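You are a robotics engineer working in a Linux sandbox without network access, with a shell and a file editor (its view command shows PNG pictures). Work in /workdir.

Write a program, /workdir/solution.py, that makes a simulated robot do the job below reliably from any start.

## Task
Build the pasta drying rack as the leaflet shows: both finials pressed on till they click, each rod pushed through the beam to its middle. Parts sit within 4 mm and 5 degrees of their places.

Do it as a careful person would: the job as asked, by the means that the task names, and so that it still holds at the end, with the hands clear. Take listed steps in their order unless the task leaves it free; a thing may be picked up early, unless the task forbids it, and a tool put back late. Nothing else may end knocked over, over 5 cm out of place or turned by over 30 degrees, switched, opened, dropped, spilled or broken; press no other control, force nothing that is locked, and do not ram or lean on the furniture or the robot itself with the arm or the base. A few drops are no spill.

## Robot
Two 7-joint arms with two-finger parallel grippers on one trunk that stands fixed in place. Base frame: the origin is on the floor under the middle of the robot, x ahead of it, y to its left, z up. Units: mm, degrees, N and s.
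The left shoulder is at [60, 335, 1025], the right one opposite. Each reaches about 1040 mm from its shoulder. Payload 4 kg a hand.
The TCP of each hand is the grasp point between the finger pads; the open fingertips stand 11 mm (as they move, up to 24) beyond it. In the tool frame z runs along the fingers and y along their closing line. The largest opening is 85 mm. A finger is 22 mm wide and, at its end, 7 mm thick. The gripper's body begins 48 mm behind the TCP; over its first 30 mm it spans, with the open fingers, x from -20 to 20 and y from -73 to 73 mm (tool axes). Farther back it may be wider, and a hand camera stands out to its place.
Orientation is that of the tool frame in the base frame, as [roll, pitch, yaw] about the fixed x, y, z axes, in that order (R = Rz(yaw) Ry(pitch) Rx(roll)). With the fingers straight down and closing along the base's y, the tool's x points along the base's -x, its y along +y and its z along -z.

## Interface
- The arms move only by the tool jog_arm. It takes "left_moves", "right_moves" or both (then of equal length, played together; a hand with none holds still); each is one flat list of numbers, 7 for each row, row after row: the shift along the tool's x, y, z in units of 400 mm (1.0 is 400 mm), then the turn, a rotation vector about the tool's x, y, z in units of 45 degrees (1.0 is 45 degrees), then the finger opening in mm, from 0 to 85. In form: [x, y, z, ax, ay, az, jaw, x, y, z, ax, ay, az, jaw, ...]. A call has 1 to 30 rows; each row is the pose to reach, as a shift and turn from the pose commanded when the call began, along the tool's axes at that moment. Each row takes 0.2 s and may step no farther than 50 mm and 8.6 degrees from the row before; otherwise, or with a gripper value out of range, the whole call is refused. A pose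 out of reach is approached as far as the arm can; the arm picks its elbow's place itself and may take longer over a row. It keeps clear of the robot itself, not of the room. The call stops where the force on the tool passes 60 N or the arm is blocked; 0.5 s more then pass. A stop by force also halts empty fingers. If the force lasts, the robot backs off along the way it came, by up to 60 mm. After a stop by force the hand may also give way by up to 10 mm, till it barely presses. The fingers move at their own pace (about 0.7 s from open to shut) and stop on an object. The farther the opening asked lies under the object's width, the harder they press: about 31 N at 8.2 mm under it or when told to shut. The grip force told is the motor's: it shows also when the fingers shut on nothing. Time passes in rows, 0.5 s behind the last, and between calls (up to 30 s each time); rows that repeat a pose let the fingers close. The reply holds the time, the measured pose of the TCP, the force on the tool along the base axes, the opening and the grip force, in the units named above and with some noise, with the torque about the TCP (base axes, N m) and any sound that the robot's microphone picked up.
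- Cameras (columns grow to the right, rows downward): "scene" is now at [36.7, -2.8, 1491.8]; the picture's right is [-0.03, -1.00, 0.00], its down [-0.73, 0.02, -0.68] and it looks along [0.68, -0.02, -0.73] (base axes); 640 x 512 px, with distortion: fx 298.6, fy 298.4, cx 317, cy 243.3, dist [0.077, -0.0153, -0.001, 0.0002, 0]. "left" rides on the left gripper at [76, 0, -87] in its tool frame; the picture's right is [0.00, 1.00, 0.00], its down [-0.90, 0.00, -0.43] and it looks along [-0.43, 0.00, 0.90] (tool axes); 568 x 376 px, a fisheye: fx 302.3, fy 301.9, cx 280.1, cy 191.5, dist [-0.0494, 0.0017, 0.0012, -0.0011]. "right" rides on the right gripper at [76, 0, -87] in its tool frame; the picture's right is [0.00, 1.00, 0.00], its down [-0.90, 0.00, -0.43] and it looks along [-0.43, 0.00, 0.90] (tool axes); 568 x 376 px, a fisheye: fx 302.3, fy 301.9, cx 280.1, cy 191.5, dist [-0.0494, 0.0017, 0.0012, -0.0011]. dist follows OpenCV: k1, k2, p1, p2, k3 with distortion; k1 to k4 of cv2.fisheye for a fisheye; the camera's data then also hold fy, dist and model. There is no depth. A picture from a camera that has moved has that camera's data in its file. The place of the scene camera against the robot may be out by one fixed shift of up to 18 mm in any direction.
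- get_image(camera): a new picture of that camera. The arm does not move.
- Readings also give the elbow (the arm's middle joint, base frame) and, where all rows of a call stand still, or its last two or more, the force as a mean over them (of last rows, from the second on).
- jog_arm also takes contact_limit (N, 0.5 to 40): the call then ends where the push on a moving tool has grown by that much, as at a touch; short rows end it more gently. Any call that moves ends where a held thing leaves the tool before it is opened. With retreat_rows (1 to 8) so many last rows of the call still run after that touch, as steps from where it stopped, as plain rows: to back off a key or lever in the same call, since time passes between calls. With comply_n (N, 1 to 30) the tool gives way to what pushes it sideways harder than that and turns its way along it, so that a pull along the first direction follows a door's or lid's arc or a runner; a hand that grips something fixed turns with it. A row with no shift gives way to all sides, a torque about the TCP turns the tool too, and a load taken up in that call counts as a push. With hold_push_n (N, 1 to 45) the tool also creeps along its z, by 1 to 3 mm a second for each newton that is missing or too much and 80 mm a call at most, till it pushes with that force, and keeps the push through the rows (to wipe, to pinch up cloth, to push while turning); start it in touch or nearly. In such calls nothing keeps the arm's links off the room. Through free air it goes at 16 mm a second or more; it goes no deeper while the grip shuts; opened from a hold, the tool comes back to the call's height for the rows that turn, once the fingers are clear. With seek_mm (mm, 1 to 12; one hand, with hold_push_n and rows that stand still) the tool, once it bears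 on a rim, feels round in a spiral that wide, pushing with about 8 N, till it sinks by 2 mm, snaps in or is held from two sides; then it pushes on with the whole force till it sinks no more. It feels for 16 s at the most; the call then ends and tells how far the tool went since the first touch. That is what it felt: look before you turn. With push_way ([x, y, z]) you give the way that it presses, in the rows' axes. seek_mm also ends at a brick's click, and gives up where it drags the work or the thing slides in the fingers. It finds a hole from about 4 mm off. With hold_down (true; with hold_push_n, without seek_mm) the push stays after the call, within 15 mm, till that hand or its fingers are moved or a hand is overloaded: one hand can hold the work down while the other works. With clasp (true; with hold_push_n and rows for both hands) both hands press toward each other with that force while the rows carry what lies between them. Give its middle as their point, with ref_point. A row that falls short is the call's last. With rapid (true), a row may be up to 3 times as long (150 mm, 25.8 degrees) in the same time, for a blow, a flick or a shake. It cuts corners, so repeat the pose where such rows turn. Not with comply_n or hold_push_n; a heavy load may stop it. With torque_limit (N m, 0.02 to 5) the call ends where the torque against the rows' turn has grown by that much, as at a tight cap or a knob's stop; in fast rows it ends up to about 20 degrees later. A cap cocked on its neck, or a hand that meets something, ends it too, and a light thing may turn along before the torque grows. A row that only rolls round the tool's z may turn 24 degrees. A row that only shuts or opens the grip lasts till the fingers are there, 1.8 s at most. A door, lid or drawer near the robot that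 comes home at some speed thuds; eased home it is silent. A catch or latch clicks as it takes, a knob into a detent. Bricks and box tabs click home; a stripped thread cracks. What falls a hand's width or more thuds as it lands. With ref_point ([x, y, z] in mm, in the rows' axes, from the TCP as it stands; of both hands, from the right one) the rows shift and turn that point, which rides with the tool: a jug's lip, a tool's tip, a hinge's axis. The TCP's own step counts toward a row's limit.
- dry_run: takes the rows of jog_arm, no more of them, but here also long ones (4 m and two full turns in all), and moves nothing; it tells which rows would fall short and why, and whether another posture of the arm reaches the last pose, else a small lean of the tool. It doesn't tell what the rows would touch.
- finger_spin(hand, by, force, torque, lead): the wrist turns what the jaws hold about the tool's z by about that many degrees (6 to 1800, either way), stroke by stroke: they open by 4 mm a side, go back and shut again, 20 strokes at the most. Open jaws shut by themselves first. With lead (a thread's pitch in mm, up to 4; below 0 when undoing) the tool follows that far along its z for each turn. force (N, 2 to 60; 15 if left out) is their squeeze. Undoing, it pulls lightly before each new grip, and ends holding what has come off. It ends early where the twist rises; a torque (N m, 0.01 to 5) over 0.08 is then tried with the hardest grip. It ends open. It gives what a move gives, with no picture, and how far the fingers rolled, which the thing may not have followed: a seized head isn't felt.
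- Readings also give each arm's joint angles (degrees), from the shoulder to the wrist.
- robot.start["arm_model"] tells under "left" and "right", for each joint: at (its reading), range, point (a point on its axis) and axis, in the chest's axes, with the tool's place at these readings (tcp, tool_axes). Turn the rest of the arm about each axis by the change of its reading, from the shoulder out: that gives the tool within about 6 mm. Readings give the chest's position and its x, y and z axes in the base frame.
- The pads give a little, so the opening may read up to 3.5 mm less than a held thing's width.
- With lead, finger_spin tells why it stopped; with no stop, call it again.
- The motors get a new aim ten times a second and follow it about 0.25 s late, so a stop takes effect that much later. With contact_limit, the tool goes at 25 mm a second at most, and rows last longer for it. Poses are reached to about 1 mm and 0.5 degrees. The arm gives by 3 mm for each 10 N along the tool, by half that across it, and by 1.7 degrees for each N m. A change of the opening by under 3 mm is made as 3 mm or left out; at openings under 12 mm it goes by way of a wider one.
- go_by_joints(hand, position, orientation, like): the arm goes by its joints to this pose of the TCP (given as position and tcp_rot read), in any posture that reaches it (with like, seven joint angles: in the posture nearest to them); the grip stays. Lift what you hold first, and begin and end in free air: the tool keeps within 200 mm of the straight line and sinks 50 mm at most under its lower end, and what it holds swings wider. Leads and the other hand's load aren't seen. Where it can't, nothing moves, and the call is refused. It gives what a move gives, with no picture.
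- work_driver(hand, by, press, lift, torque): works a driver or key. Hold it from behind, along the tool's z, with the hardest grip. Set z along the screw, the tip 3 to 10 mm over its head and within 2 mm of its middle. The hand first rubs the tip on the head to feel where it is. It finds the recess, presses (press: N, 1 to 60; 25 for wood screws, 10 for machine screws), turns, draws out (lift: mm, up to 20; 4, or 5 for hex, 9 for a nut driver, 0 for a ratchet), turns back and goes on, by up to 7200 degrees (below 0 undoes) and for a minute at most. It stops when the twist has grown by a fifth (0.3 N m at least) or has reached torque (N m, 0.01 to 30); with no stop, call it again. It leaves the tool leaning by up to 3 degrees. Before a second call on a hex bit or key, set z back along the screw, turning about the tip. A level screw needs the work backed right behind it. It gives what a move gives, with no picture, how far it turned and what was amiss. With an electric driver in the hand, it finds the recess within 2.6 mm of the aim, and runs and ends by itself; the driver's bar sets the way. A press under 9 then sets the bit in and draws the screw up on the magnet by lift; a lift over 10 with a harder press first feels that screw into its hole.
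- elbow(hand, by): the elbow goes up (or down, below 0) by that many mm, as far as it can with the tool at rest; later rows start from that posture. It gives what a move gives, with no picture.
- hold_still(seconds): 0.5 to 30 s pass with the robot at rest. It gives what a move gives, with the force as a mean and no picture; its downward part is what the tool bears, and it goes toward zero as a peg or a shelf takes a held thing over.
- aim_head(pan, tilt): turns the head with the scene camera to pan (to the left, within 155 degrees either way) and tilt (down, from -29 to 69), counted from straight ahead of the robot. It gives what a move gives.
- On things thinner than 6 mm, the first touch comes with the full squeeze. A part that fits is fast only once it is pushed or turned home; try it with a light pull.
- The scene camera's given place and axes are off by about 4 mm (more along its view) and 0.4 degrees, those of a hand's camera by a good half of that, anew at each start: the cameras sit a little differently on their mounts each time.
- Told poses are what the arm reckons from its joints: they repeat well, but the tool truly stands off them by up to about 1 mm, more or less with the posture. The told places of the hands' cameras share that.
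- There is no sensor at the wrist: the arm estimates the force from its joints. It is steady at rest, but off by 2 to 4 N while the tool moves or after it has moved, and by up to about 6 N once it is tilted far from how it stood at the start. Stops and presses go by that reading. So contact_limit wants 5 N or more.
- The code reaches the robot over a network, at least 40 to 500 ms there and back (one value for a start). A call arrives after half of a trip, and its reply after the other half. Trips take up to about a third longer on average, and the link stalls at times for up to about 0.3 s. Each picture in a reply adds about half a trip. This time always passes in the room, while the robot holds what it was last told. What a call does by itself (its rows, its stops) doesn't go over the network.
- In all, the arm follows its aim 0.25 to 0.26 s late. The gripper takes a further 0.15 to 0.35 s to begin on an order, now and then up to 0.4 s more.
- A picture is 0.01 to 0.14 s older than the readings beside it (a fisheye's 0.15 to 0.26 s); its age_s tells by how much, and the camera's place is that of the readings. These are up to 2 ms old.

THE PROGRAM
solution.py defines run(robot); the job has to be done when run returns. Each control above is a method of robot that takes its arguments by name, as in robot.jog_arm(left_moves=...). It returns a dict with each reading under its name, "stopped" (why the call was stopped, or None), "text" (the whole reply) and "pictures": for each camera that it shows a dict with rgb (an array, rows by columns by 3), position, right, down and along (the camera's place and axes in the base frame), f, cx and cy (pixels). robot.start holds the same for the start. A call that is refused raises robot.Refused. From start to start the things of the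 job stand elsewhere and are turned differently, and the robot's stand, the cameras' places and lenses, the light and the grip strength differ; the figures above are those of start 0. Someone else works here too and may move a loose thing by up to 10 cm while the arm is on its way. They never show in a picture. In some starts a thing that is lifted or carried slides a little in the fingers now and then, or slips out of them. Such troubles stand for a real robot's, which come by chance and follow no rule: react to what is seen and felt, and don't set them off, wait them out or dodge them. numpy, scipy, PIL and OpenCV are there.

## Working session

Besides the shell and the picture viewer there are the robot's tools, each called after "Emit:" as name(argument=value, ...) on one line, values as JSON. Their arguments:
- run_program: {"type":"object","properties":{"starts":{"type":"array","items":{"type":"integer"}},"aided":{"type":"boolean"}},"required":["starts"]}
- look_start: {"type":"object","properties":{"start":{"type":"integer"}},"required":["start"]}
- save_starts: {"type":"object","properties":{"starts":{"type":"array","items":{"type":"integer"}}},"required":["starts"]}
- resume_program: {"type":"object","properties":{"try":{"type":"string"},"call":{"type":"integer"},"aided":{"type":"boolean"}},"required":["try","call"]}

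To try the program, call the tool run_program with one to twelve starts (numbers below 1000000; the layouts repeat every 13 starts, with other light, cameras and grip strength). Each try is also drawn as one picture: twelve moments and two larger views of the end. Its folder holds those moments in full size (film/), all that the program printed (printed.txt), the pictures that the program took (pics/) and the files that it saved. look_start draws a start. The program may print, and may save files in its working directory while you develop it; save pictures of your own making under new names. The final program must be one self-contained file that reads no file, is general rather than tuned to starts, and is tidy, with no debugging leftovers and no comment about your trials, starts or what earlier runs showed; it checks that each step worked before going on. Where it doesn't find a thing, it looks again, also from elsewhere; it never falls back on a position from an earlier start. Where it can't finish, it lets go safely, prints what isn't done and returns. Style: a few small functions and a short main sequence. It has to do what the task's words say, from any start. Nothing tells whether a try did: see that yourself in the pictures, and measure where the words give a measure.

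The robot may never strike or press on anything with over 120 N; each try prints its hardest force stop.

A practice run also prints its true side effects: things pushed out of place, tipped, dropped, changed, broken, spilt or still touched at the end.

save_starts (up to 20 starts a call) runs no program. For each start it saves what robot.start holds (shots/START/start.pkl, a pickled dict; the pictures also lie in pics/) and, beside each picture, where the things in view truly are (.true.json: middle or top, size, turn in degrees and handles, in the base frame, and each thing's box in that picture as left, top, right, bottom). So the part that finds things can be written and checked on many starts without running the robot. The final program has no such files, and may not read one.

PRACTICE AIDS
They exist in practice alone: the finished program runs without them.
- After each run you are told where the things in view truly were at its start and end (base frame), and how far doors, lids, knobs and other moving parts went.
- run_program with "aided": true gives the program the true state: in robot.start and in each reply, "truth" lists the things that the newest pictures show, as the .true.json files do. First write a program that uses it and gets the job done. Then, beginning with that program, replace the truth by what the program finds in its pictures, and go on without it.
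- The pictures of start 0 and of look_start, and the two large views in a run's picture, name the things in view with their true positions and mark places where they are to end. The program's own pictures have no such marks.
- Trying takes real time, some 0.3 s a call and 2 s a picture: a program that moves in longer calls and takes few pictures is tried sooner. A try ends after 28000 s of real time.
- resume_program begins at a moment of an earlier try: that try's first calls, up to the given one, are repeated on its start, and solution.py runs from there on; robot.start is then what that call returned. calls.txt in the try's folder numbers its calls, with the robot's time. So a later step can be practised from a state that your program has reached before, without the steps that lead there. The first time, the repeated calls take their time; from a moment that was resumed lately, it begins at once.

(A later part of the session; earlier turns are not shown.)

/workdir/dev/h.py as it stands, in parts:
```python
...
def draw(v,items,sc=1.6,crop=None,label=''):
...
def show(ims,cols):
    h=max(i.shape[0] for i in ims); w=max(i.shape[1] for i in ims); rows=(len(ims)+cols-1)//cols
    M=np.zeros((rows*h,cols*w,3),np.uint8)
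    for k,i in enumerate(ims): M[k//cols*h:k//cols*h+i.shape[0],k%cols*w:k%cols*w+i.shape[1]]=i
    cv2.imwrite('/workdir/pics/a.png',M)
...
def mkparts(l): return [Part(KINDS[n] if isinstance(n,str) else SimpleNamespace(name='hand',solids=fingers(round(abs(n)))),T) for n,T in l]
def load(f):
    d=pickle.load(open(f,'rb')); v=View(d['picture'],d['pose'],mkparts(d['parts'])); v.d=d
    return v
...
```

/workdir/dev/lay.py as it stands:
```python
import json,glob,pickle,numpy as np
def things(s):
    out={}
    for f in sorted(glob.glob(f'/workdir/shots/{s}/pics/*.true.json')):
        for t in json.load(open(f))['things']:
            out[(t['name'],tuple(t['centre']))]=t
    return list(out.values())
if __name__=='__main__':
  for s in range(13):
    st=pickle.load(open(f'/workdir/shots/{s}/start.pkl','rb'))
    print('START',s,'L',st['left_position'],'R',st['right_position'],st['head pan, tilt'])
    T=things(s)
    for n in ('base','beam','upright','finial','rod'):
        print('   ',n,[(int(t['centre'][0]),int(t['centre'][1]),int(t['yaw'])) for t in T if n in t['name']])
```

```bash
cd /workdir && sed -n '505,545p;908,935p' runs/039_start90/log.txt | sed 's/, /,/g; s/  */ /g' | cut -c1-230; ls runs/039_start90 | grep -v '^v[0-9]' | head
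```

```text
 fit v39 base+2 s6 share 0.90 d[0.2,-0.0,-0.7,0.0,-0.1,-0.1] at [452.6,619.7,752.8] 0.1s
 fit v39 beam s3 share 0.87 d[0.1,-0.1,-0.5,0.0,0.3,0.1] at [448.4,619.4,985.1] 0.1s
 fit v39 beam s8 share 0.87 d[0.2,0.1,-0.6,0.0,0.3,0.2] at [448.3,619.2,985.1] 0.1s
 330.1 l move [448.6,615.4,997.3] F[0.7,0.9,-1.0] w28.0/30.7 q[-51,29,-27,80,16,75,62] e[-0.2,0.4,0.6,-0.3,-0.2,0.1] 
 > press
 331.7 l move [449.6,615.6,991.9] F[0.9,0.4,-0.2] w28.0/30.8 q[-51,29,-26,81,16,74,62] e[-1.8,-0.4,-44.9,0.2,0.1,0.1] cl stopped in row 4 (left hand): the force on the tool changed by as much as was asked; the commanded pose now l
 332.5 l move [448.1,615.0,992.6] F[1.3,-0.7,-1.9] w28.0/31.0 q[-51,29,-26,81,16,74,62] e[-0.5,1.0,-0.7,-0.2,-0.2,0.1] 
 < press 42.966567131143506
 333.5 l move [448.3,615.1,1003.6] F[0.7,-0.3,-1.8] w28.0/31.3 q[-51,29,-26,80,16,76,62] e[-0.3,0.8,-0.7,-0.2,-0.2,0.1] 
TROUBLE Trouble the beam does not go in ['insert']
 > withdraw
 335.8 l move [402.0,660.3,1093.8] F[1.3,-0.8,-0.8] w28.0/30.4 q[-83,28,-34,74,-15,83,92] e[-0.0,-0.3,-0.3,-0.3,-0.1,-0.1] 
 341.9 r gbj [327.9,183.6,878.9] F[-0.2,-0.1,0.2] w85.3/0.0 q[52,34,-8,98,-8,27,-84] dq 0 
 346.5 r gbj [328.1,80.1,878.5] F[-0.5,2.1,-2.4] w85.3/0.0 q[43,25,-13,120,-8,9,-11] dq 3 
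 351.3 r gbj [304.6,-141.8,997.0] F[1.2,1.8,0.2] w85.3/0.0 q[46,-7,7,124,2,48,72] dq 1 
 EXC swing Refused it found no way there; nothing moved
 354.3 r gbj [251.9,-264.2,1028.9] F[1.4,0.4,1.6] w85.3/0.0 q[48,-22,17,126,10,67,111] dq 0 
 EXC swing Refused it found no way there; nothing moved
 355.9 r gbj [228.1,-302.9,1032.4] F[0.6,0.7,-0.2] w85.3/0.0 q[51,-28,22,127,13,74,123] dq 1 
 357.4 r gbj [202.8,-340.9,1033.4] F[1.3,2.4,2.0] w85.3/0.0 q[52,-33,25,128,15,80,136] dq 0 
 EXC swing Refused it found no way there; nothing moved
 358.6 r gbj [196.4,-349.9,1032.8] F[2.5,1.8,0.0] w85.3/0.1 q[52,-35,26,128,16,82,140] dq 0 
 359.6 r gbj [189.6,-358.3,1031.6] F[0.0,0.5,0.7] w85.3/0.0 q[53,-36,27,128,16,83,143] dq 0 
 360.6 r gbj [182.6,-366.9,1031.3] F[-0.3,0.7,0.1] w85.3/0.1 q[54,-38,28,128,17,85,145] dq 1 
 EXC swing Refused it found no way there; nothing moved
 361.7 r gbj [181.1,-368.5,1031.1] F[-0.1,0.8,0.5] w85.3/0.1 q[54,-38,28,128,17,86,146] dq 0 
 EXC swing Refused it found no way there; nothing moved
 EXC swing Refused it found no way there; nothing moved
 EXC survey Trouble the right arm finds no way
 > withdraw
 > put_down
 364.1 l gbj [382.8,631.5,1092.8] F[0.6,-0.4,-2.1] w28.0/31.0 q[-83,27,-35,75,-14,88,91] dq 0 
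 367.3 l gbj [453.5,511.7,957.6] F[-0.6,0.4,-0.9] w28.0/30.7 q[-57,34,-41,87,10,73,45] dq 0 
 370.4 l gbj [498.2,346.7,862.3] F[1.2,-0.1,-2.9] w28.0/31.0 q[-29,39,-44,100,32,57,1] dq 2 
 371.6 l move [497.6,346.9,792.6] F[0.5,-0.2,-1.9] w28.0/30.9 q[-25,45,-37,104,38,47,-4] e[-0.7,0.1,-0.0,0.3,0.1,0.2] 
 373.5 l move [498.7,347.3,772.3] F[0.8,-0.4,-2.0] w28.0/31.3 q[-25,48,-36,104,41,45,-6] e[0.1,-0.8,0.2,0.2,-0.0,0.2] cl 
 374.7 l move [498.7,347.3,772.6] F[0.6,0.3,-0.4] w44.4/0.1 q[-25,48,-36,104,41,45,-6] 
 376.1 l move [498.6,346.8,862.7] F[0.4,-0.2,-0.2] w44.4/0.0 q[-28,39,-42,100,32,57,1] e[0.3,-0.3,-0.2,0.3,0.1,0.2] 
 380.3 l gbj [358.1,703.2,1039.7] F[1.9,-1.0,-0.3] w44.4/0.1 q[-74,24,-43,86,29,73,-58] dq 4 
 385.2 l gbj [142.8,763.6,1079.9] F[2.1,-1.3,-0.7] w44.4/0.0 q[-108,23,-44,78,16,85,-140] dq 4 
 386.6 l move [143.0,763.6,1079.9] F[2.1,-1.3,-0.6] w84.8/0.0 q[-108,23,-44,78,16,85,-140] 
 fit v63 base+3 s6 share 0.90 d[0.4,-0.4,-0.6,0.0,-0.1,-0.1] at [452.5,619.9,752.9] 0.2s
 > sight_seated
 fit v63 beam s3 share 0.90 d[0.3,0.6,-0.3,-0.2,-0.0,-0.4] at [452.6,620.4,931.1] 0.1s
 < sight_seated [0.7,0.1,178.2,-0.1,0.1,-0.4]
STEP 3 finial 401
 > plan_taking
 < plan_taking ('left',(0,35,0),[280.2,449.7,754.0,-0.0,0.0,-89.0],[0.0,0.0,0.0],'')
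 595.6 r gbj [342.9,-34.6,937.9] F[0.9,0.6,-0.8] w85.3/0.0 q[46,23,-17,104,27,61,142] dq 1 
 597.8 r gbj [310.4,-245.1,1053.0] F[1.4,1.5,-0.8] w85.3/0.1 q[50,-8,6,116,22,74,146] dq 0 
 EXC swing Refused it found no way there; nothing moved
 599.5 r gbj [248.3,-327.4,1057.1] F[-1.1,0.2,-0.8] w85.3/0.1 q[51,-23,18,122,20,80,148] dq 0 
 EXC swing Refused it found no way there; nothing moved
 600.7 r gbj [224.9,-347.7,1050.5] F[0.2,0.1,-2.4] w85.3/0.0 q[52,-28,22,124,19,82,149] dq 0 
 601.8 r gbj [200.0,-363.7,1041.4] F[0.6,-0.5,-0.3] w85.3/0.0 q[51,-33,25,126,18,84,150] dq 0 
 EXC swing Refused it found no way there; nothing moved
 602.8 r gbj [193.6,-367.5,1038.7] F[0.2,0.3,0.8] w85.3/0.1 q[52,-35,26,127,18,85,149] dq 0 
 603.7 r gbj [187.6,-369.9,1036.2] F[0.2,0.3,1.3] w85.3/0.1 q[52,-36,27,127,18,86,150] dq 0 
 EXC swing Refused it found no way there; nothing moved
 EXC swing Refused it found no way there; nothing moved
 EXC swing Refused it found no way there; nothing moved
TROUBLE Trouble the right arm finds no way ['fetch','grip_part','travel','travel']
 > withdraw
 610.1 l gbj [307.3,707.0,1049.7] F[1.0,-2.4,-0.8] w44.8/0.0 q[-67,23,-15,78,6,82,-41] dq 1 
 616.1 l gbj [156.4,743.7,1080.1] F[1.4,-0.4,-0.9] w44.8/0.1 q[-65,16,16,82,-4,83,-144] dq 1 
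 618.1 l move [156.3,743.8,1080.2] F[1.4,-0.6,-1.2] w85.3/0.0 q[-66,16,16,82,-4,83,-144] 
 look v64
 627.7 l gbj [295.5,647.2,1058.8] F[1.0,0.3,-0.3] w85.3/0.0 q[-71,17,-23,86,6,83,2] dq 1 
 635.8 l gbj [383.0,517.4,1079.8] F[-0.1,1.0,-0.9] w85.3/0.1 q[-78,18,-64,89,17,83,148] dq 0 
calls.txt
film
film.png
log.txt
pics
printed.txt
solution.py
```

```bash
cd /workdir && sed -n '250,515p' runs/039_start90/log.txt | grep -v 'base+2\|look v\|s8 share' | sed 's/, /,/g; s/  */ /g; s/ q\[[^]]*\]//; s/stopped in row.*/STOP/' | grep 'fit\|< press\| cl ' | cut -c1-150 | head -70
```

```text
 fit v16 beam s4 share 0.96 d[-0.1,1.7,1.1,-0.0,-0.0,0.0] at [439.7,461.8,756.3] 0.1s
 fit v16 beam s4 share 0.95 d[-0.7,2.1,1.8,-0.2,0.1,0.0] at [439.1,462.2,756.9] 0.1s
 fit v16 beam s4 share 0.97 d[-0.1,1.7,1.2,-0.0,-0.0,0.0] at [439.7,461.7,756.2] 0.1s
 fit v16 beam s4 share 0.27 d[1.0,-0.1,-0.5,0.0,0.0,0.1] at [440.8,459.9,753.5] 0.1s
 155.8 l move [432.3,468.1,769.5] F[1.2,-0.8,-0.8] w44.0/0.0 e[0.1,0.5,0.4,-0.1,0.3,-0.3] cl 
 fit v17 beam s3 share 0.85 d[-0.5,-2.1,2.1,-0.6,-0.5,-0.6] at [411.7,654.2,1076.9] 0.1s
 fit v18 beam s3 share 0.82 d[-0.4,0.6,0.2,0.3,-0.0,-0.2] at [451.9,618.4,984.3] 0.1s
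 193.8 l move [443.3,625.2,981.0] F[-0.8,0.0,0.0] w28.0/30.9 e[18.4,-1.0,-30.7,0.0,0.1,-0.0] cl STOP
 < press 33.63314430537855
 fit v19 beam s3 share 0.81 d[-1.1,-0.5,0.1,0.3,2.7,-0.2] at [451.7,620.0,985.7] 0.1s
 fit v20 beam s3 share 0.88 d[-0.1,0.1,0.3,0.1,0.3,0.2] at [451.6,619.2,985.2] 0.1s
 206.7 l move [442.7,624.6,981.0] F[0.4,0.2,-0.7] w28.0/31.2 e[15.4,-0.2,-31.4,0.1,0.4,0.2] cl STOP
 < press 32.97971098299479
 fit v21 beam s3 share 0.78 d[-1.3,0.2,-0.6,0.2,3.5,-0.2] at [453.5,618.4,986.0] 0.1s
 fit v22 beam s3 share 0.82 d[0.0,-0.1,0.3,-0.1,0.1,0.2] at [453.1,619.0,985.5] 0.1s
 219.7 l move [445.7,623.1,982.0] F[-1.1,0.2,-0.6] w28.0/30.9 e[14.3,-0.7,-32.8,-0.0,0.0,-0.0] cl STOP
 < press 33.9255597685019
 fit v23 beam s3 share 0.90 d[-1.7,-0.5,-0.6,0.1,3.0,-0.1] at [450.2,621.0,985.9] 0.1s
 fit v24 beam s3 share 0.88 d[-0.1,0.0,0.4,-0.0,0.1,0.1] at [451.3,619.9,985.3] 0.1s
 233.2 l move [444.5,622.9,981.7] F[0.5,-0.2,0.4] w28.0/30.7 e[12.5,-0.4,-32.6,-0.3,0.0,-0.2] cl STOP
 < press 32.70016903669023
 fit v25 beam s3 share 0.80 d[-1.2,-0.0,0.3,0.2,3.5,-0.2] at [450.7,618.0,985.6] 0.1s
 fit v26 beam s3 share 0.84 d[0.7,-0.4,-0.7,-0.1,0.1,0.2] at [451.8,618.5,985.7] 0.1s
 246.0 l move [445.5,619.8,982.4] F[-0.7,0.5,0.8] w28.0/31.1 e[10.7,-0.2,-34.5,0.0,-0.0,0.3] cl STOP
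 < press 34.001287765560846
 fit v27 beam s3 share 0.87 d[-1.9,0.3,0.0,0.1,3.3,-0.2] at [452.7,621.0,984.8] 0.1s
 fit v28 beam s3 share 0.86 d[0.1,-0.1,-0.5,-0.1,0.2,0.2] at [453.2,620.8,984.9] 0.1s
 258.9 l move [448.5,621.3,982.1] F[0.2,-0.1,0.2] w28.0/30.8 e[8.1,-0.2,-34.9,-0.1,0.1,0.0] cl STOP
 < press 33.797516279607635
 fit v29 beam s3 share 0.86 d[-1.2,0.2,0.1,0.1,3.1,-0.2] at [453.7,617.8,985.2] 0.1s
 fit v30 beam s3 share 0.82 d[0.8,0.3,-0.4,-0.2,0.2,0.1] at [454.9,617.6,985.7] 0.1s
 272.1 l move [450.3,619.3,982.8] F[-0.8,0.7,2.2] w28.0/30.7 e[6.1,-1.0,-36.1,0.1,0.1,-0.1] cl STOP
 < press 34.43330263374298
 fit v31 beam s3 share 0.88 d[-1.8,-0.5,-0.3,0.2,2.8,-0.2] at [448.9,622.1,984.9] 0.1s
 fit v32 beam s3 share 0.88 d[-0.4,-0.3,0.7,-0.1,0.1,0.3] at [449.8,622.2,985.0] 0.1s
 285.5 l move [446.8,619.9,981.2] F[0.0,-0.1,-0.4] w28.0/30.6 e[4.6,0.0,-34.1,-0.0,0.3,0.2] cl STOP
 < press 32.36848112545101
 fit v33 beam s3 share 0.83 d[-0.8,0.2,-0.5,0.1,3.7,-0.3] at [452.5,617.1,985.7] 0.1s
 fit v34 beam s3 share 0.84 d[-0.6,0.3,0.1,-0.0,0.2,0.3] at [451.7,616.7,985.3] 0.1s
 298.3 l move [451.5,615.3,990.9] F[0.3,1.1,-0.9] w28.0/31.0 e[3.1,-0.7,-44.4,0.3,-0.1,0.0] cl STOP
 < press 42.495304106072695
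 fit v35 beam s3 share 0.85 d[0.2,-0.1,-0.1,-0.0,-0.2,0.1] at [454.6,619.1,984.8] 0.1s
 305.7 l move [453.4,618.9,982.7] F[-0.4,0.4,-1.4] w28.0/30.4 e[2.1,-0.8,-36.3,-0.0,0.1,-0.1] cl STOP
 < press 34.159119712987376
 fit v36 beam s3 share 0.87 d[-1.0,-0.3,0.3,0.1,2.6,-0.2] at [451.3,622.7,985.0] 0.1s
 fit v37 beam s3 share 0.88 d[-0.3,-0.2,-0.6,-0.2,0.2,0.2] at [451.8,622.7,986.1] 0.1s
 319.0 l move [451.1,619.7,982.1] F[0.2,0.1,0.7] w28.0/30.6 e[0.8,-0.7,-36.1,0.1,0.7,-0.2] cl STOP
 < press 33.767395663453385
 fit v38 beam s3 share 0.89 d[-1.0,-0.0,1.5,0.1,3.5,-0.3] at [449.0,619.5,984.0] 0.1s
 fit v39 beam s3 share 0.87 d[0.1,-0.1,-0.5,0.0,0.3,0.1] at [448.4,619.4,985.1] 0.1s
 331.7 l move [449.6,615.6,991.9] F[0.9,0.4,-0.2] w28.0/30.8 e[-1.8,-0.4,-44.9,0.2,0.1,0.1] cl STOP
 < press 42.966567131143506
```

```bash
cd /workdir && sed -n '673,912p' runs/039_start90/log.txt | grep -v 'base+2\|look v\|s8 share' | sed 's/, /,/g; s/  */ /g; s/ q\[[^]]*\]//; s/stopped in row.*/STOP/' | grep 'fit\|< press\| cl ' | cut -c1-150 | head -60; sed -n '145,250p' runs/039_start90/log.txt | grep  'sight_seated\|< press\|fit v.. upright\|fit v. upright' | cut -c1-160
cat > dev/t70.py <<'E'
from h import *
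import sys
run=sys.argv[1]; ims=[]
for n in sys.argv[2:]:
    v=load(f'/workdir/runs/{run}/v{int(n):03d}.pkl'); items=[]
    for f in v.d['fits'][-1:]:
        items.append((mkparts(f['parts']),f['move'],(0,0,255)))
    if os.environ.get('RAW'): items=[]
    ims.append(draw(v,items,float(os.environ.get('SC',1.6)),label=n))
show(ims,2)
E
cd dev && RAW=1 python t70.py 039_start90 18 19 35 39
```

```text
 fit v43 beam s4 share 0.97 d[-0.1,2.0,1.2,-0.0,-0.0,0.1] at [496.2,349.0,756.1] 0.1s
 fit v43 beam s4 share 0.94 d[-0.7,2.1,1.9,-0.4,0.2,0.1] at [495.7,349.2,756.9] 0.1s
 fit v43 beam s4 share 0.97 d[-0.1,2.0,1.2,-0.0,-0.0,0.1] at [496.2,349.0,756.2] 0.1s
 fit v43 beam s4 share 0.38 d[0.5,1.6,-0.9,0.0,0.0,0.4] at [496.9,348.7,753.1] 0.1s
 431.3 l move [487.3,353.7,769.6] F[1.0,-0.9,0.5] w44.0/0.0 e[-0.1,0.2,-0.0,0.2,0.2,-0.2] cl 
 fit v44 beam s3 share 0.91 d[-0.7,-1.1,2.0,-0.5,-0.0,-0.6] at [409.5,652.1,1079.6] 0.1s
 fit v45 beam s3 share 0.89 d[0.2,-0.7,-0.3,-0.2,-0.5,0.1] at [452.2,620.1,985.0] 0.1s
 460.2 l move [443.3,625.5,980.9] F[-2.3,1.0,-0.4] w28.0/30.9 e[18.4,-0.9,-31.5,-0.0,0.2,-0.2] cl STOP
 < press 34.3882706602858
 fit v46 beam s3 share 0.90 d[-1.2,0.2,0.5,0.2,3.0,-0.7] at [452.8,619.6,984.3] 0.1s
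 fit v47 beam s3 share 0.87 d[0.6,-0.2,-0.2,-0.1,0.2,0.2] at [452.8,620.1,985.1] 0.1s
 472.9 l move [443.4,625.9,980.7] F[-2.5,1.1,0.1] w28.0/31.0 e[15.8,-1.6,-32.0,-0.1,0.1,-0.1] cl STOP
 < press 33.62573591113312
 fit v48 beam s3 share 0.86 d[-1.1,0.2,-0.2,0.3,3.1,-0.5] at [453.2,618.4,985.2] 0.1s
 fit v49 beam s3 share 0.86 d[-0.2,0.3,0.4,-0.1,0.2,0.3] at [453.1,618.8,984.9] 0.1s
 486.3 l move [445.4,623.7,981.9] F[-0.8,-0.4,-0.1] w28.0/30.6 e[14.2,-0.9,-33.0,0.2,0.5,-0.1] cl STOP
 < press 33.95261435354769
 fit v50 beam s3 share 0.90 d[-1.1,-0.4,-0.0,0.0,3.1,-0.3] at [451.3,620.9,986.2] 0.1s
 fit v51 beam s3 share 0.87 d[-0.0,-0.2,-0.6,0.2,0.2,0.2] at [451.2,620.4,985.8] 0.1s
 499.2 l move [444.0,623.9,981.0] F[-0.3,-1.1,0.5] w28.0/30.4 e[12.6,-0.8,-32.9,-0.0,0.1,0.0] cl STOP
 < press 33.05747525790446
 fit v52 beam s3 share 0.88 d[-1.7,0.2,0.4,0.3,3.4,-0.4] at [451.1,618.3,985.2] 0.1s
 fit v53 beam s3 share 0.87 d[0.1,-0.3,-0.3,-0.2,0.3,0.4] at [450.6,617.9,986.4] 0.1s
 512.0 l move [444.7,621.2,981.5] F[0.4,1.3,0.6] w28.0/31.2 e[9.8,-1.1,-33.4,-0.1,0.2,0.2] cl STOP
 < press 32.70317110287999
 fit v54 beam s3 share 0.87 d[-0.8,0.2,-0.3,-0.1,3.3,-0.4] at [453.0,620.2,986.1] 0.1s
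 fit v55 beam s3 share 0.86 d[-0.2,-0.2,-0.4,0.1,0.0,0.5] at [453.3,620.4,985.6] 0.1s
 524.8 l move [447.9,622.6,981.8] F[0.3,-0.7,-0.6] w28.0/30.9 e[7.9,-0.8,-35.0,0.2,0.2,0.0] cl STOP
 < press 33.78516197117665
 fit v56 beam s3 share 0.89 d[-0.8,0.8,0.9,0.1,3.2,-0.4] at [454.1,617.4,985.1] 0.1s
 fit v57 beam s3 share 0.88 d[-0.5,-0.4,-0.6,-0.1,-0.0,0.4] at [455.2,618.7,985.6] 0.1s
 537.6 l move [450.2,619.4,982.8] F[-0.2,0.0,1.1] w28.0/31.0 e[6.1,-0.8,-36.0,-0.1,0.2,-0.1] cl STOP
 < press 34.2744092051189
 fit v58 beam s3 share 0.87 d[-0.7,-0.3,-0.2,0.1,2.7,-0.2] at [450.3,621.3,985.2] 0.1s
 fit v59 beam s3 share 0.89 d[0.3,0.4,-0.6,0.0,0.1,0.4] at [449.9,621.3,986.0] 0.1s
 551.0 l move [447.2,621.3,991.2] F[0.8,0.0,0.8] w28.0/31.2 e[7.3,-0.5,-44.9,0.4,-0.2,0.2] cl STOP
 < press 43.50406785386588
 fit v60 beam s3 share 0.88 d[-0.3,0.2,0.3,0.0,-0.2,0.2] at [452.0,617.2,985.8] 0.1s
 559.2 l move [449.0,618.5,982.1] F[-0.2,-0.6,-0.2] w28.0/30.8 e[4.0,-1.1,-35.9,0.0,0.3,-0.3] cl STOP
 < press 33.87706251803752
 fit v61 beam s3 share 0.89 d[-1.5,-0.0,-0.1,0.2,3.0,-0.5] at [454.7,620.1,985.0] 0.1s
 fit v62 beam s3 share 0.91 d[-0.0,-0.4,0.4,-0.1,0.0,0.4] at [456.2,620.6,984.4] 0.1s
 572.2 l move [452.4,619.3,981.1] F[0.3,-0.3,-2.8] w28.0/31.3 e[3.2,-0.1,-34.7,-0.1,-0.3,-0.0] cl STOP
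 < press -0.36279565768870725
 fit v63 base+3 s2 share 0.90 d[0.4,-0.4,-0.6,0.0,-0.0,-0.1] at [452.4,619.9,752.9] 0.2s
 fit v63 base+3 s6 share 0.90 d[0.4,-0.4,-0.6,0.0,-0.1,-0.1] at [452.5,619.9,752.9] 0.2s
 fit v63 beam s3 share 0.90 d[0.3,0.6,-0.3,-0.2,-0.0,-0.4] at [452.6,620.4,931.1] 0.1s
     fit v7 upright s4 share 0.92 d[-0.6, 2.8, 1.0, -0.0, -0.0, -0.0] at [258.7, 557.6, 755.1] 0.0s
     fit v7 upright s4 share 0.90 d[-0.9, 3.2, 2.0, 0.2, 0.2, -0.0] at [258.4, 558.0, 756.1] 0.0s
     fit v7 upright s4 share 0.93 d[-0.6, 2.8, 1.0, -0.0, -0.0, -0.0] at [258.7, 557.6, 755.0] 0.0s
     fit v7 upright s4 share 0.75 d[0.3, 1.8, 1.0, 0.0, 0.0, -0.0] at [274.4, 539.0, 755.0] 0.0s
     fit v8 upright s1 share 0.78 d[-0.1, -0.0, 0.5, -0.0, -0.0, -0.0] at [367.4, 683.8, 924.5] 0.0s
     fit v8 upright s7 share 0.74 d[-0.7, -0.0, 2.5, 0.0, 0.9, -0.0] at [366.2, 684.7, 923.3] 0.0s
     fit v9 upright s1 share 0.75 d[-0.3, 0.0, 0.5, 0.0, -0.0, -0.0] at [334.8, 711.8, 882.5] 0.0s
     fit v9 upright s7 share 0.73 d[-1.5, 0.0, 1.2, -0.0, 0.7, -0.0] at [333.9, 712.5, 882.6] 0.0s
  < press 1.1101921958052117
  > sight_seated
     fit v10 upright s3 share 0.97 d[-0.5, 0.4, -0.3, -0.2, -0.1, -0.2] at [334.4, 712.2, 852.7] 0.0s
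  < sight_seated [-0.0, 150.7, 99.7, -0.1, 0.2, 89.8]
     fit v11 upright s4 share 0.93 d[-0.2, 2.0, 1.0, 0.0, 0.0, 0.2] at [429.6, 384.0, 755.1] 0.0s
     fit v11 upright s4 share 0.94 d[0.3, 1.6, 1.7, 0.3, -0.1, 0.2] at [430.0, 383.5, 755.9] 0.0s
     fit v11 upright s4 share 0.93 d[-0.3, 2.1, 1.0, 0.0, 0.0, 0.2] at [429.5, 384.0, 755.0] 0.0s
     fit v11 upright s4 share 0.76 d[-0.4, 2.1, 1.0, 0.0, -0.0, 0.2] at [413.4, 400.4, 755.0] 0.0s
     fit v12 upright s1 share 0.80 d[0.1, -0.0, 0.6, -0.1, -0.0, 0.1] at [540.5, 486.7, 913.3] 0.0s
     fit v12 upright s7 share 0.79 d[-0.4, -0.1, 2.0, -0.1, 0.6, 0.2] at [541.3, 487.6, 912.9] 0.0s
     fit v13 upright s1 share 0.74 d[0.0, -0.0, 0.3, -0.0, 0.0, 0.0] at [571.2, 528.0, 881.5] 0.0s
     fit v13 upright s7 share 0.74 d[-1.0, -0.1, 1.3, -0.1, 1.1, 0.1] at [571.9, 528.8, 881.6] 0.0s
  < press 19.22133229286146
     fit v14 upright s1 share 0.75 d[-0.0, -0.0, 0.3, 0.0, 0.1, -0.0] at [572.3, 528.1, 881.8] 0.0s
     fit v14 upright s7 share 0.72 d[-0.7, 0.0, 0.8, 0.0, 0.7, -0.1] at [572.6, 528.6, 881.9] 0.0s
  < press 0.2324427046906976
  > sight_seated
     fit v15 upright s3 share 0.96 d[0.5, 0.6, 0.3, -0.3, 0.3, -0.0] at [572.0, 528.5, 852.8] 0.0s
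  < sight_seated [0.8, -150.0, 100.3, 0.1, 0.4, -0.0]
```

View /workdir/pics/a.png

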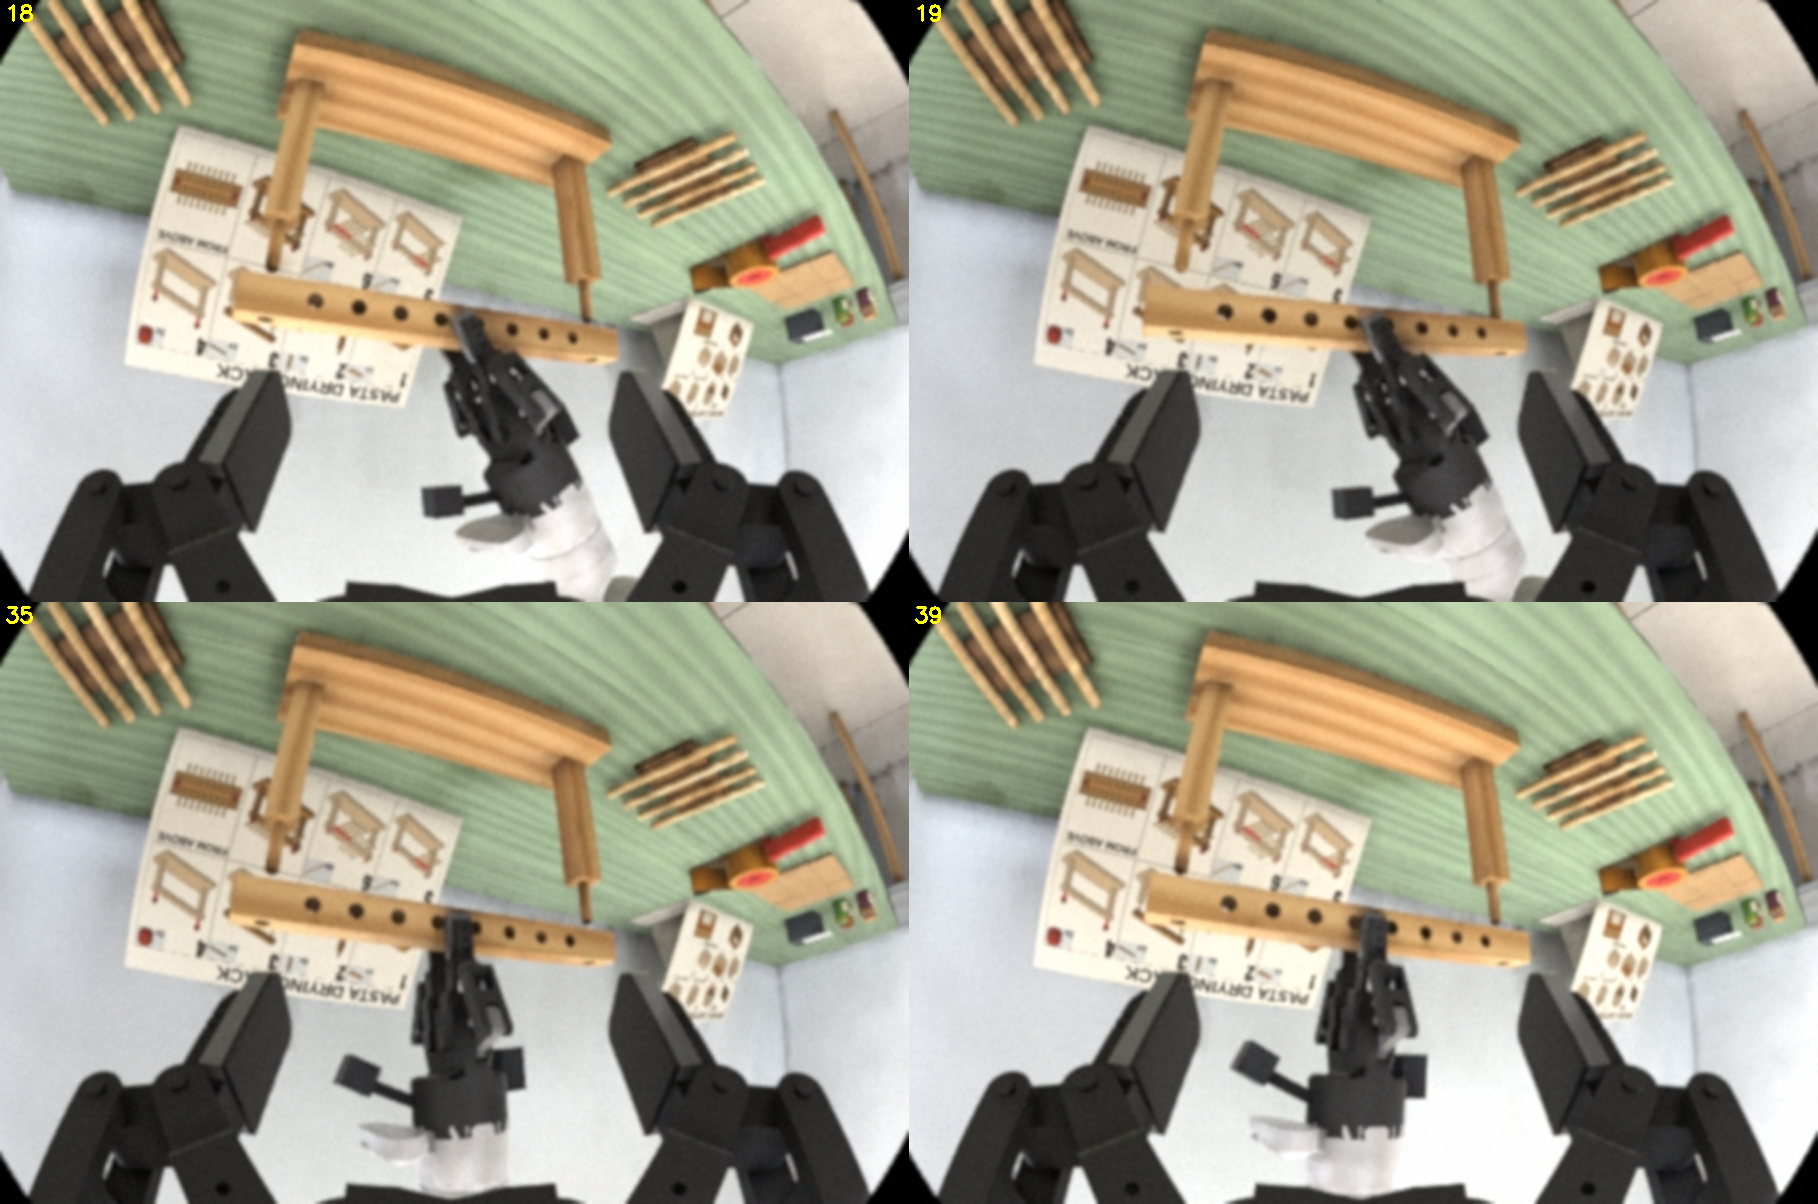

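```bash
cd /workdir && cat dev/st6.py; python dev/st6.py 031 036 039; for d in runs/031_* runs/036_* runs/039_*; do echo -n "$d: "; awk '/^STEP/{s=$2} s==2' $d/log.txt | grep '< press' | awk '{printf "%d ", $3}'; echo; done
```

```text
import re,glob,sys,collections
C=collections.defaultdict(list)
for pat in sys.argv[1:]:
  for d in sorted(glob.glob('/workdir/runs/%s_*'%pat)):
    n=0; grip=None
    for l in open(d+'/log.txt'):
        if '< plan_taking (' in l: m=re.search(r"'(\w+)', \(?([-\d]+), ([-\d]+)",l); grip=m and (m[1][0],int(m[2]),int(m[3]))
        if l.startswith('STEP'): kind=l.split()[2]; n=0; st=l.split()[1]
        if '< start_rod' in l or '< press ' in l:
            n+=1
            ok='True' in l or ('press' in l and float(re.sub(r'np.float64\(|\)','',l.split()[-1]))<8)
            if ok: C[kind,grip].append((n,d[-2:])); n=0
        if l.startswith('TROUBLE') and 'go in' in l: C[kind,grip].append((13,d[-2:]))
for k,v in sorted(C.items(),key=str):
    print(k,len(v),'first',sum(n==1 for n,_ in v),' '.join(f'{s}:{n}' for n,s in v if n>1))
('beam', ('l', -10, 30)) 4 first 2 90:13 90:10
('beam', ('l', -10, 45)) 5 first 5 
('beam', ('r', -10, 10)) 15 first 15 
('beam', ('r', -10, 30)) 1 first 1 
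('beam', ('r', -10, 45)) 8 first 8 
('finial', ('l', 0, 35)) 41 first 40 89:2
('finial', ('r', 0, 35)) 25 first 25 
('finial', ('r', 0, 48)) 1 first 1 
('finish', ('r', 55, 25)) 2 first 2 
('rod', ('l', -72, 47)) 29 first 21 63:2 63:3 63:3 64:5 68:2 81:3 78:5 91:2
('rod', ('l', -72, 54)) 88 first 77 63:3 63:3 63:3 64:3 68:3 68:3 68:3 69:2 69:3 73:2 87:2
('rod', ('l', 54, 45)) 1 first 1 
('rod', ('l', 55, 25)) 16 first 7 64:3 64:5 64:3 64:3 64:3 90:4 90:4 90:13 90:3
('rod', ('l', 57, 8)) 1 first 0 77:4
('rod', ('r', -72, 47)) 39 first 36 66:5 71:2 72:2
('rod', ('r', -72, 54)) 45 first 36 62:2 62:3 66:2 66:3 69:5 71:2 74:2 87:2 88:3
('rod', ('r', 54, 45)) 4 first 2 81:2 86:2
('rod', ('r', 55, 25)) 32 first 14 62:5 62:2 65:13 65:3 65:5 65:5 73:7 75:2 75:13 84:2 86:4 86:8 88:4 88:2 91:8 91:4 91:4 91:8
('upright', ('l', -15, 32)) 16 first 15 90:2
('upright', ('l', -15, 45)) 19 first 15 66:2 67:2 79:2 83:2
('upright', ('r', -15, 32)) 21 first 18 72:3 87:2 91:3
('upright', ('r', -15, 45)) 8 first 7 70:2
runs/031_start62: 0 
runs/031_start63: 0 
runs/031_start64: 0 
runs/031_start65: 0 
runs/031_start66: 0 
runs/031_start67: 0 
runs/031_start68: 0 
runs/031_start69: 0 
runs/031_start70: 0 
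runs/031_start71: 0 
runs/031_start72: -1 
runs/031_start73: 
runs/036_start70: 0 
runs/036_start73: 0 
runs/036_start74: 0 
runs/036_start75: 0 
runs/036_start76: 0 
runs/036_start77: 1 
runs/036_start78: 
runs/036_start79: -1 
runs/036_start80: 0 
runs/036_start81: 0 
runs/036_start82: 0 
runs/036_start83: 0 
runs/039_start71: 0 
runs/039_start78: 0 
runs/039_start84: 0 
runs/039_start85: 0 
runs/039_start86: 0 
runs/039_start87: 0 
runs/039_start88: -1 
runs/039_start89: 0 
runs/039_start90: 33 32 33 32 34 33 34 32 42 34 33 42 34 33 33 33 32 33 34 43 33 0 
runs/039_start91: 0 
```

```bash
cd /workdir && sed -n '1515,1580p' runs/039_start90/log.txt | grep -v 'look v\|s6 share' | sed 's/, /,/g; s/  */ /g; s/ q\[[^]]*\]//; s/stopped in row.*/STOP/' | cut -c1-170
```

```text
STEP 8 rod 665
 > plan_taking
 < plan_taking ('left',(55,25,0),[197.0,741.1,756.1,0.0,-0.0,37.3],[0.0,0.0,0.0],'')
 970.2 l gbj [238.9,687.2,974.7] F[1.4,-0.3,0.0] w20.4/0.0 dq 3 
 972.2 l gbj [223.6,761.8,865.2] F[1.2,-1.8,0.7] w20.4/0.0 dq 2 
 973.8 l move [241.0,773.7,806.9] F[0.9,-0.9,-0.3] w28.4/0.1 e[-0.5,0.7,0.5,0.1,-0.4,-0.2] 
 > refine
 fit v113 rod s4 share 0.90 d[1.3,2.8,0.3,0.0,-0.0,0.2] at [198.3,743.9,756.4] 0.0s
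 fit v113 rod s4 share 0.95 d[1.0,2.6,2.1,0.3,-0.4,0.2] at [198.0,743.6,758.2] 0.0s
 fit v113 rod s4 share 0.90 d[1.3,2.8,0.3,0.0,-0.0,0.2] at [198.3,743.9,756.3] 0.0s
 fit v113 rod s4 share 0.50 d[2.4,3.2,0.1,0.0,-0.0,0.2] at [199.4,744.3,746.1] 0.0s
 < refine (np.float64(0.9),True,[198.0,744.0,756.0,0.0,-0.0,37.0])
 976.1 l move [242.2,777.4,807.2] F[1.7,-0.7,0.6] w28.4/0.0 e[-0.1,0.1,0.7,-0.0,0.1,-0.1] 
 978.2 l move [242.4,777.2,769.3] F[1.5,-1.5,0.3] w28.4/0.1 e[-0.0,0.4,0.6,-0.1,0.1,-0.1] cl 
 979.5 l move [242.3,777.3,769.5] F[1.5,-1.5,0.2] w11.6/30.9 
 981.5 l move [242.0,777.2,859.9] F[1.4,-1.2,-0.7] w11.6/31.4 e[-0.1,0.1,-0.0,-0.0,0.1,-0.1] 
 983.5 l gbj [204.5,773.2,907.6] F[1.6,-1.8,-0.9] w11.6/30.4 dq 1 
 986.1 l gbj [297.1,678.7,1072.4] F[0.9,-1.5,-0.5] w11.6/30.8 dq 2 
 988.7 l gbj [407.8,534.4,990.0] F[1.6,-1.0,-1.9] w11.6/30.3 dq 2 
 989.6 l move [409.0,534.7,991.2] F[1.7,-1.5,-2.3] w11.6/30.7 e[1.0,0.0,-0.4,0.2,-0.2,-0.3] 
 fit v114 base+5 s2 share 0.90 d[-0.2,-0.4,0.7,0.0,0.1,-0.1] at [450.8,619.7,754.2] 0.2s
 fit v114 rod s7 share 0.79 d[-0.3,-0.2,1.1,0.0,-0.2,0.1] at [370.3,495.0,979.4] 0.0s
 > line_up
 992.8 l move [401.9,570.3,945.9] F[2.3,-1.4,-1.8] w11.6/30.7 e[0.2,-0.3,0.1,0.0,0.1,-0.1] 
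 fit v115 base+5 s2 share 0.91 d[-0.2,-0.2,0.6,0.1,0.1,0.0] at [450.6,619.4,754.1] 0.2s
 fit v115 rod s7 share 0.76 d[-1.6,-0.0,-0.8,-0.0,0.4,0.0] at [362.1,529.2,933.8] 0.0s
 995.4 l move [405.7,574.5,944.8] F[1.6,-1.8,-0.6] w11.6/30.7 e[-0.9,0.4,0.3,-0.3,-0.1,0.1] 
 > start_rod
 996.9 l move [414.7,586.3,945.3] F[-0.6,-3.2,-2.9] w11.6/30.5 e[-0.9,0.2,-0.2,0.1,-0.2,0.1] cl 
 fit v116 beam+2 s1 share 0.88 d[0.1,-0.0,0.9,0.0,2.8,0.0] at [456.3,626.2,933.3] 0.1s
 < start_rod False
 999.4 l move [403.1,571.6,945.6] F[1.0,-1.5,-0.1] w11.6/30.8 e[0.3,-0.3,0.3,-0.1,0.2,-0.1] 
 > line_up
 1000.2 l move [403.2,571.6,945.3] F[0.8,-1.4,-0.1] w11.6/30.9 e[0.3,-0.0,0.6,-0.1,0.2,-0.1] 
 fit v117 base+5 s2 share 0.89 d[0.2,0.4,0.3,0.1,0.1,0.0] at [450.8,619.8,753.8] 0.2s
 fit v117 rod s7 share 0.73 d[0.1,-0.0,-0.4,-0.0,0.3,0.0] at [363.4,530.7,933.3] 0.0s
 1002.8 l move [406.6,575.6,945.3] F[1.9,-1.7,-0.5] w11.6/31.0 e[0.5,0.1,-0.3,0.2,-0.2,-0.2] 
 > start_rod
 1004.3 l move [415.4,587.5,944.3] F[0.7,-3.3,-3.1] w11.6/31.3 e[-0.0,0.5,0.5,0.2,-0.3,-0.1] cl 
 fit v118 beam+2 s1 share 0.83 d[0.0,0.2,0.9,-0.0,1.8,0.0] at [454.4,624.3,933.0] 0.1s
 < start_rod False
 1007.0 l move [403.3,571.8,944.1] F[2.4,0.0,-4.4] w11.6/30.7 e[0.0,0.4,0.8,-0.4,0.0,0.2] 
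 > line_up
 1007.9 l move [403.4,571.4,944.5] F[2.6,0.0,-7.5] w11.6/30.7 e[-0.6,0.5,1.6,-0.4,-0.3,0.2] 
 fit v119 base+5 s2 share 0.29 d[-0.9,-1.1,0.5,-0.1,0.1,0.3] at [449.9,618.7,754.0] 0.1s
TROUBLE Trouble the base is not where it should be ['insert','line_up','sight_rack','sight']
 > withdraw
 1011.0 l move [407.8,533.6,991.9] F[2.3,-1.3,-1.4] w11.6/31.4 e[-0.3,-0.6,-1.5,0.1,0.1,-0.0] 
 1014.2 l gbj [295.0,655.2,1126.5] F[1.6,-1.2,0.2] w11.6/30.7 dq 0 
 1015.4 l gbj [281.2,658.5,1127.7] F[1.2,-0.8,0.5] w11.6/30.8 dq 0 
 EXC swing Refused it found no way there; nothing moved
 1018.4 l gbj [173.9,707.0,1118.6] F[2.1,-0.8,-0.3] w11.6/30.6 dq 3 
 1020.6 l gbj [71.8,730.2,1050.6] F[0.6,-0.9,0.0] w11.6/30.4 dq 3 
 1024.8 l gbj [239.7,675.8,1061.9] F[0.9,0.8,0.0] w11.6/31.0 dq 2 
```

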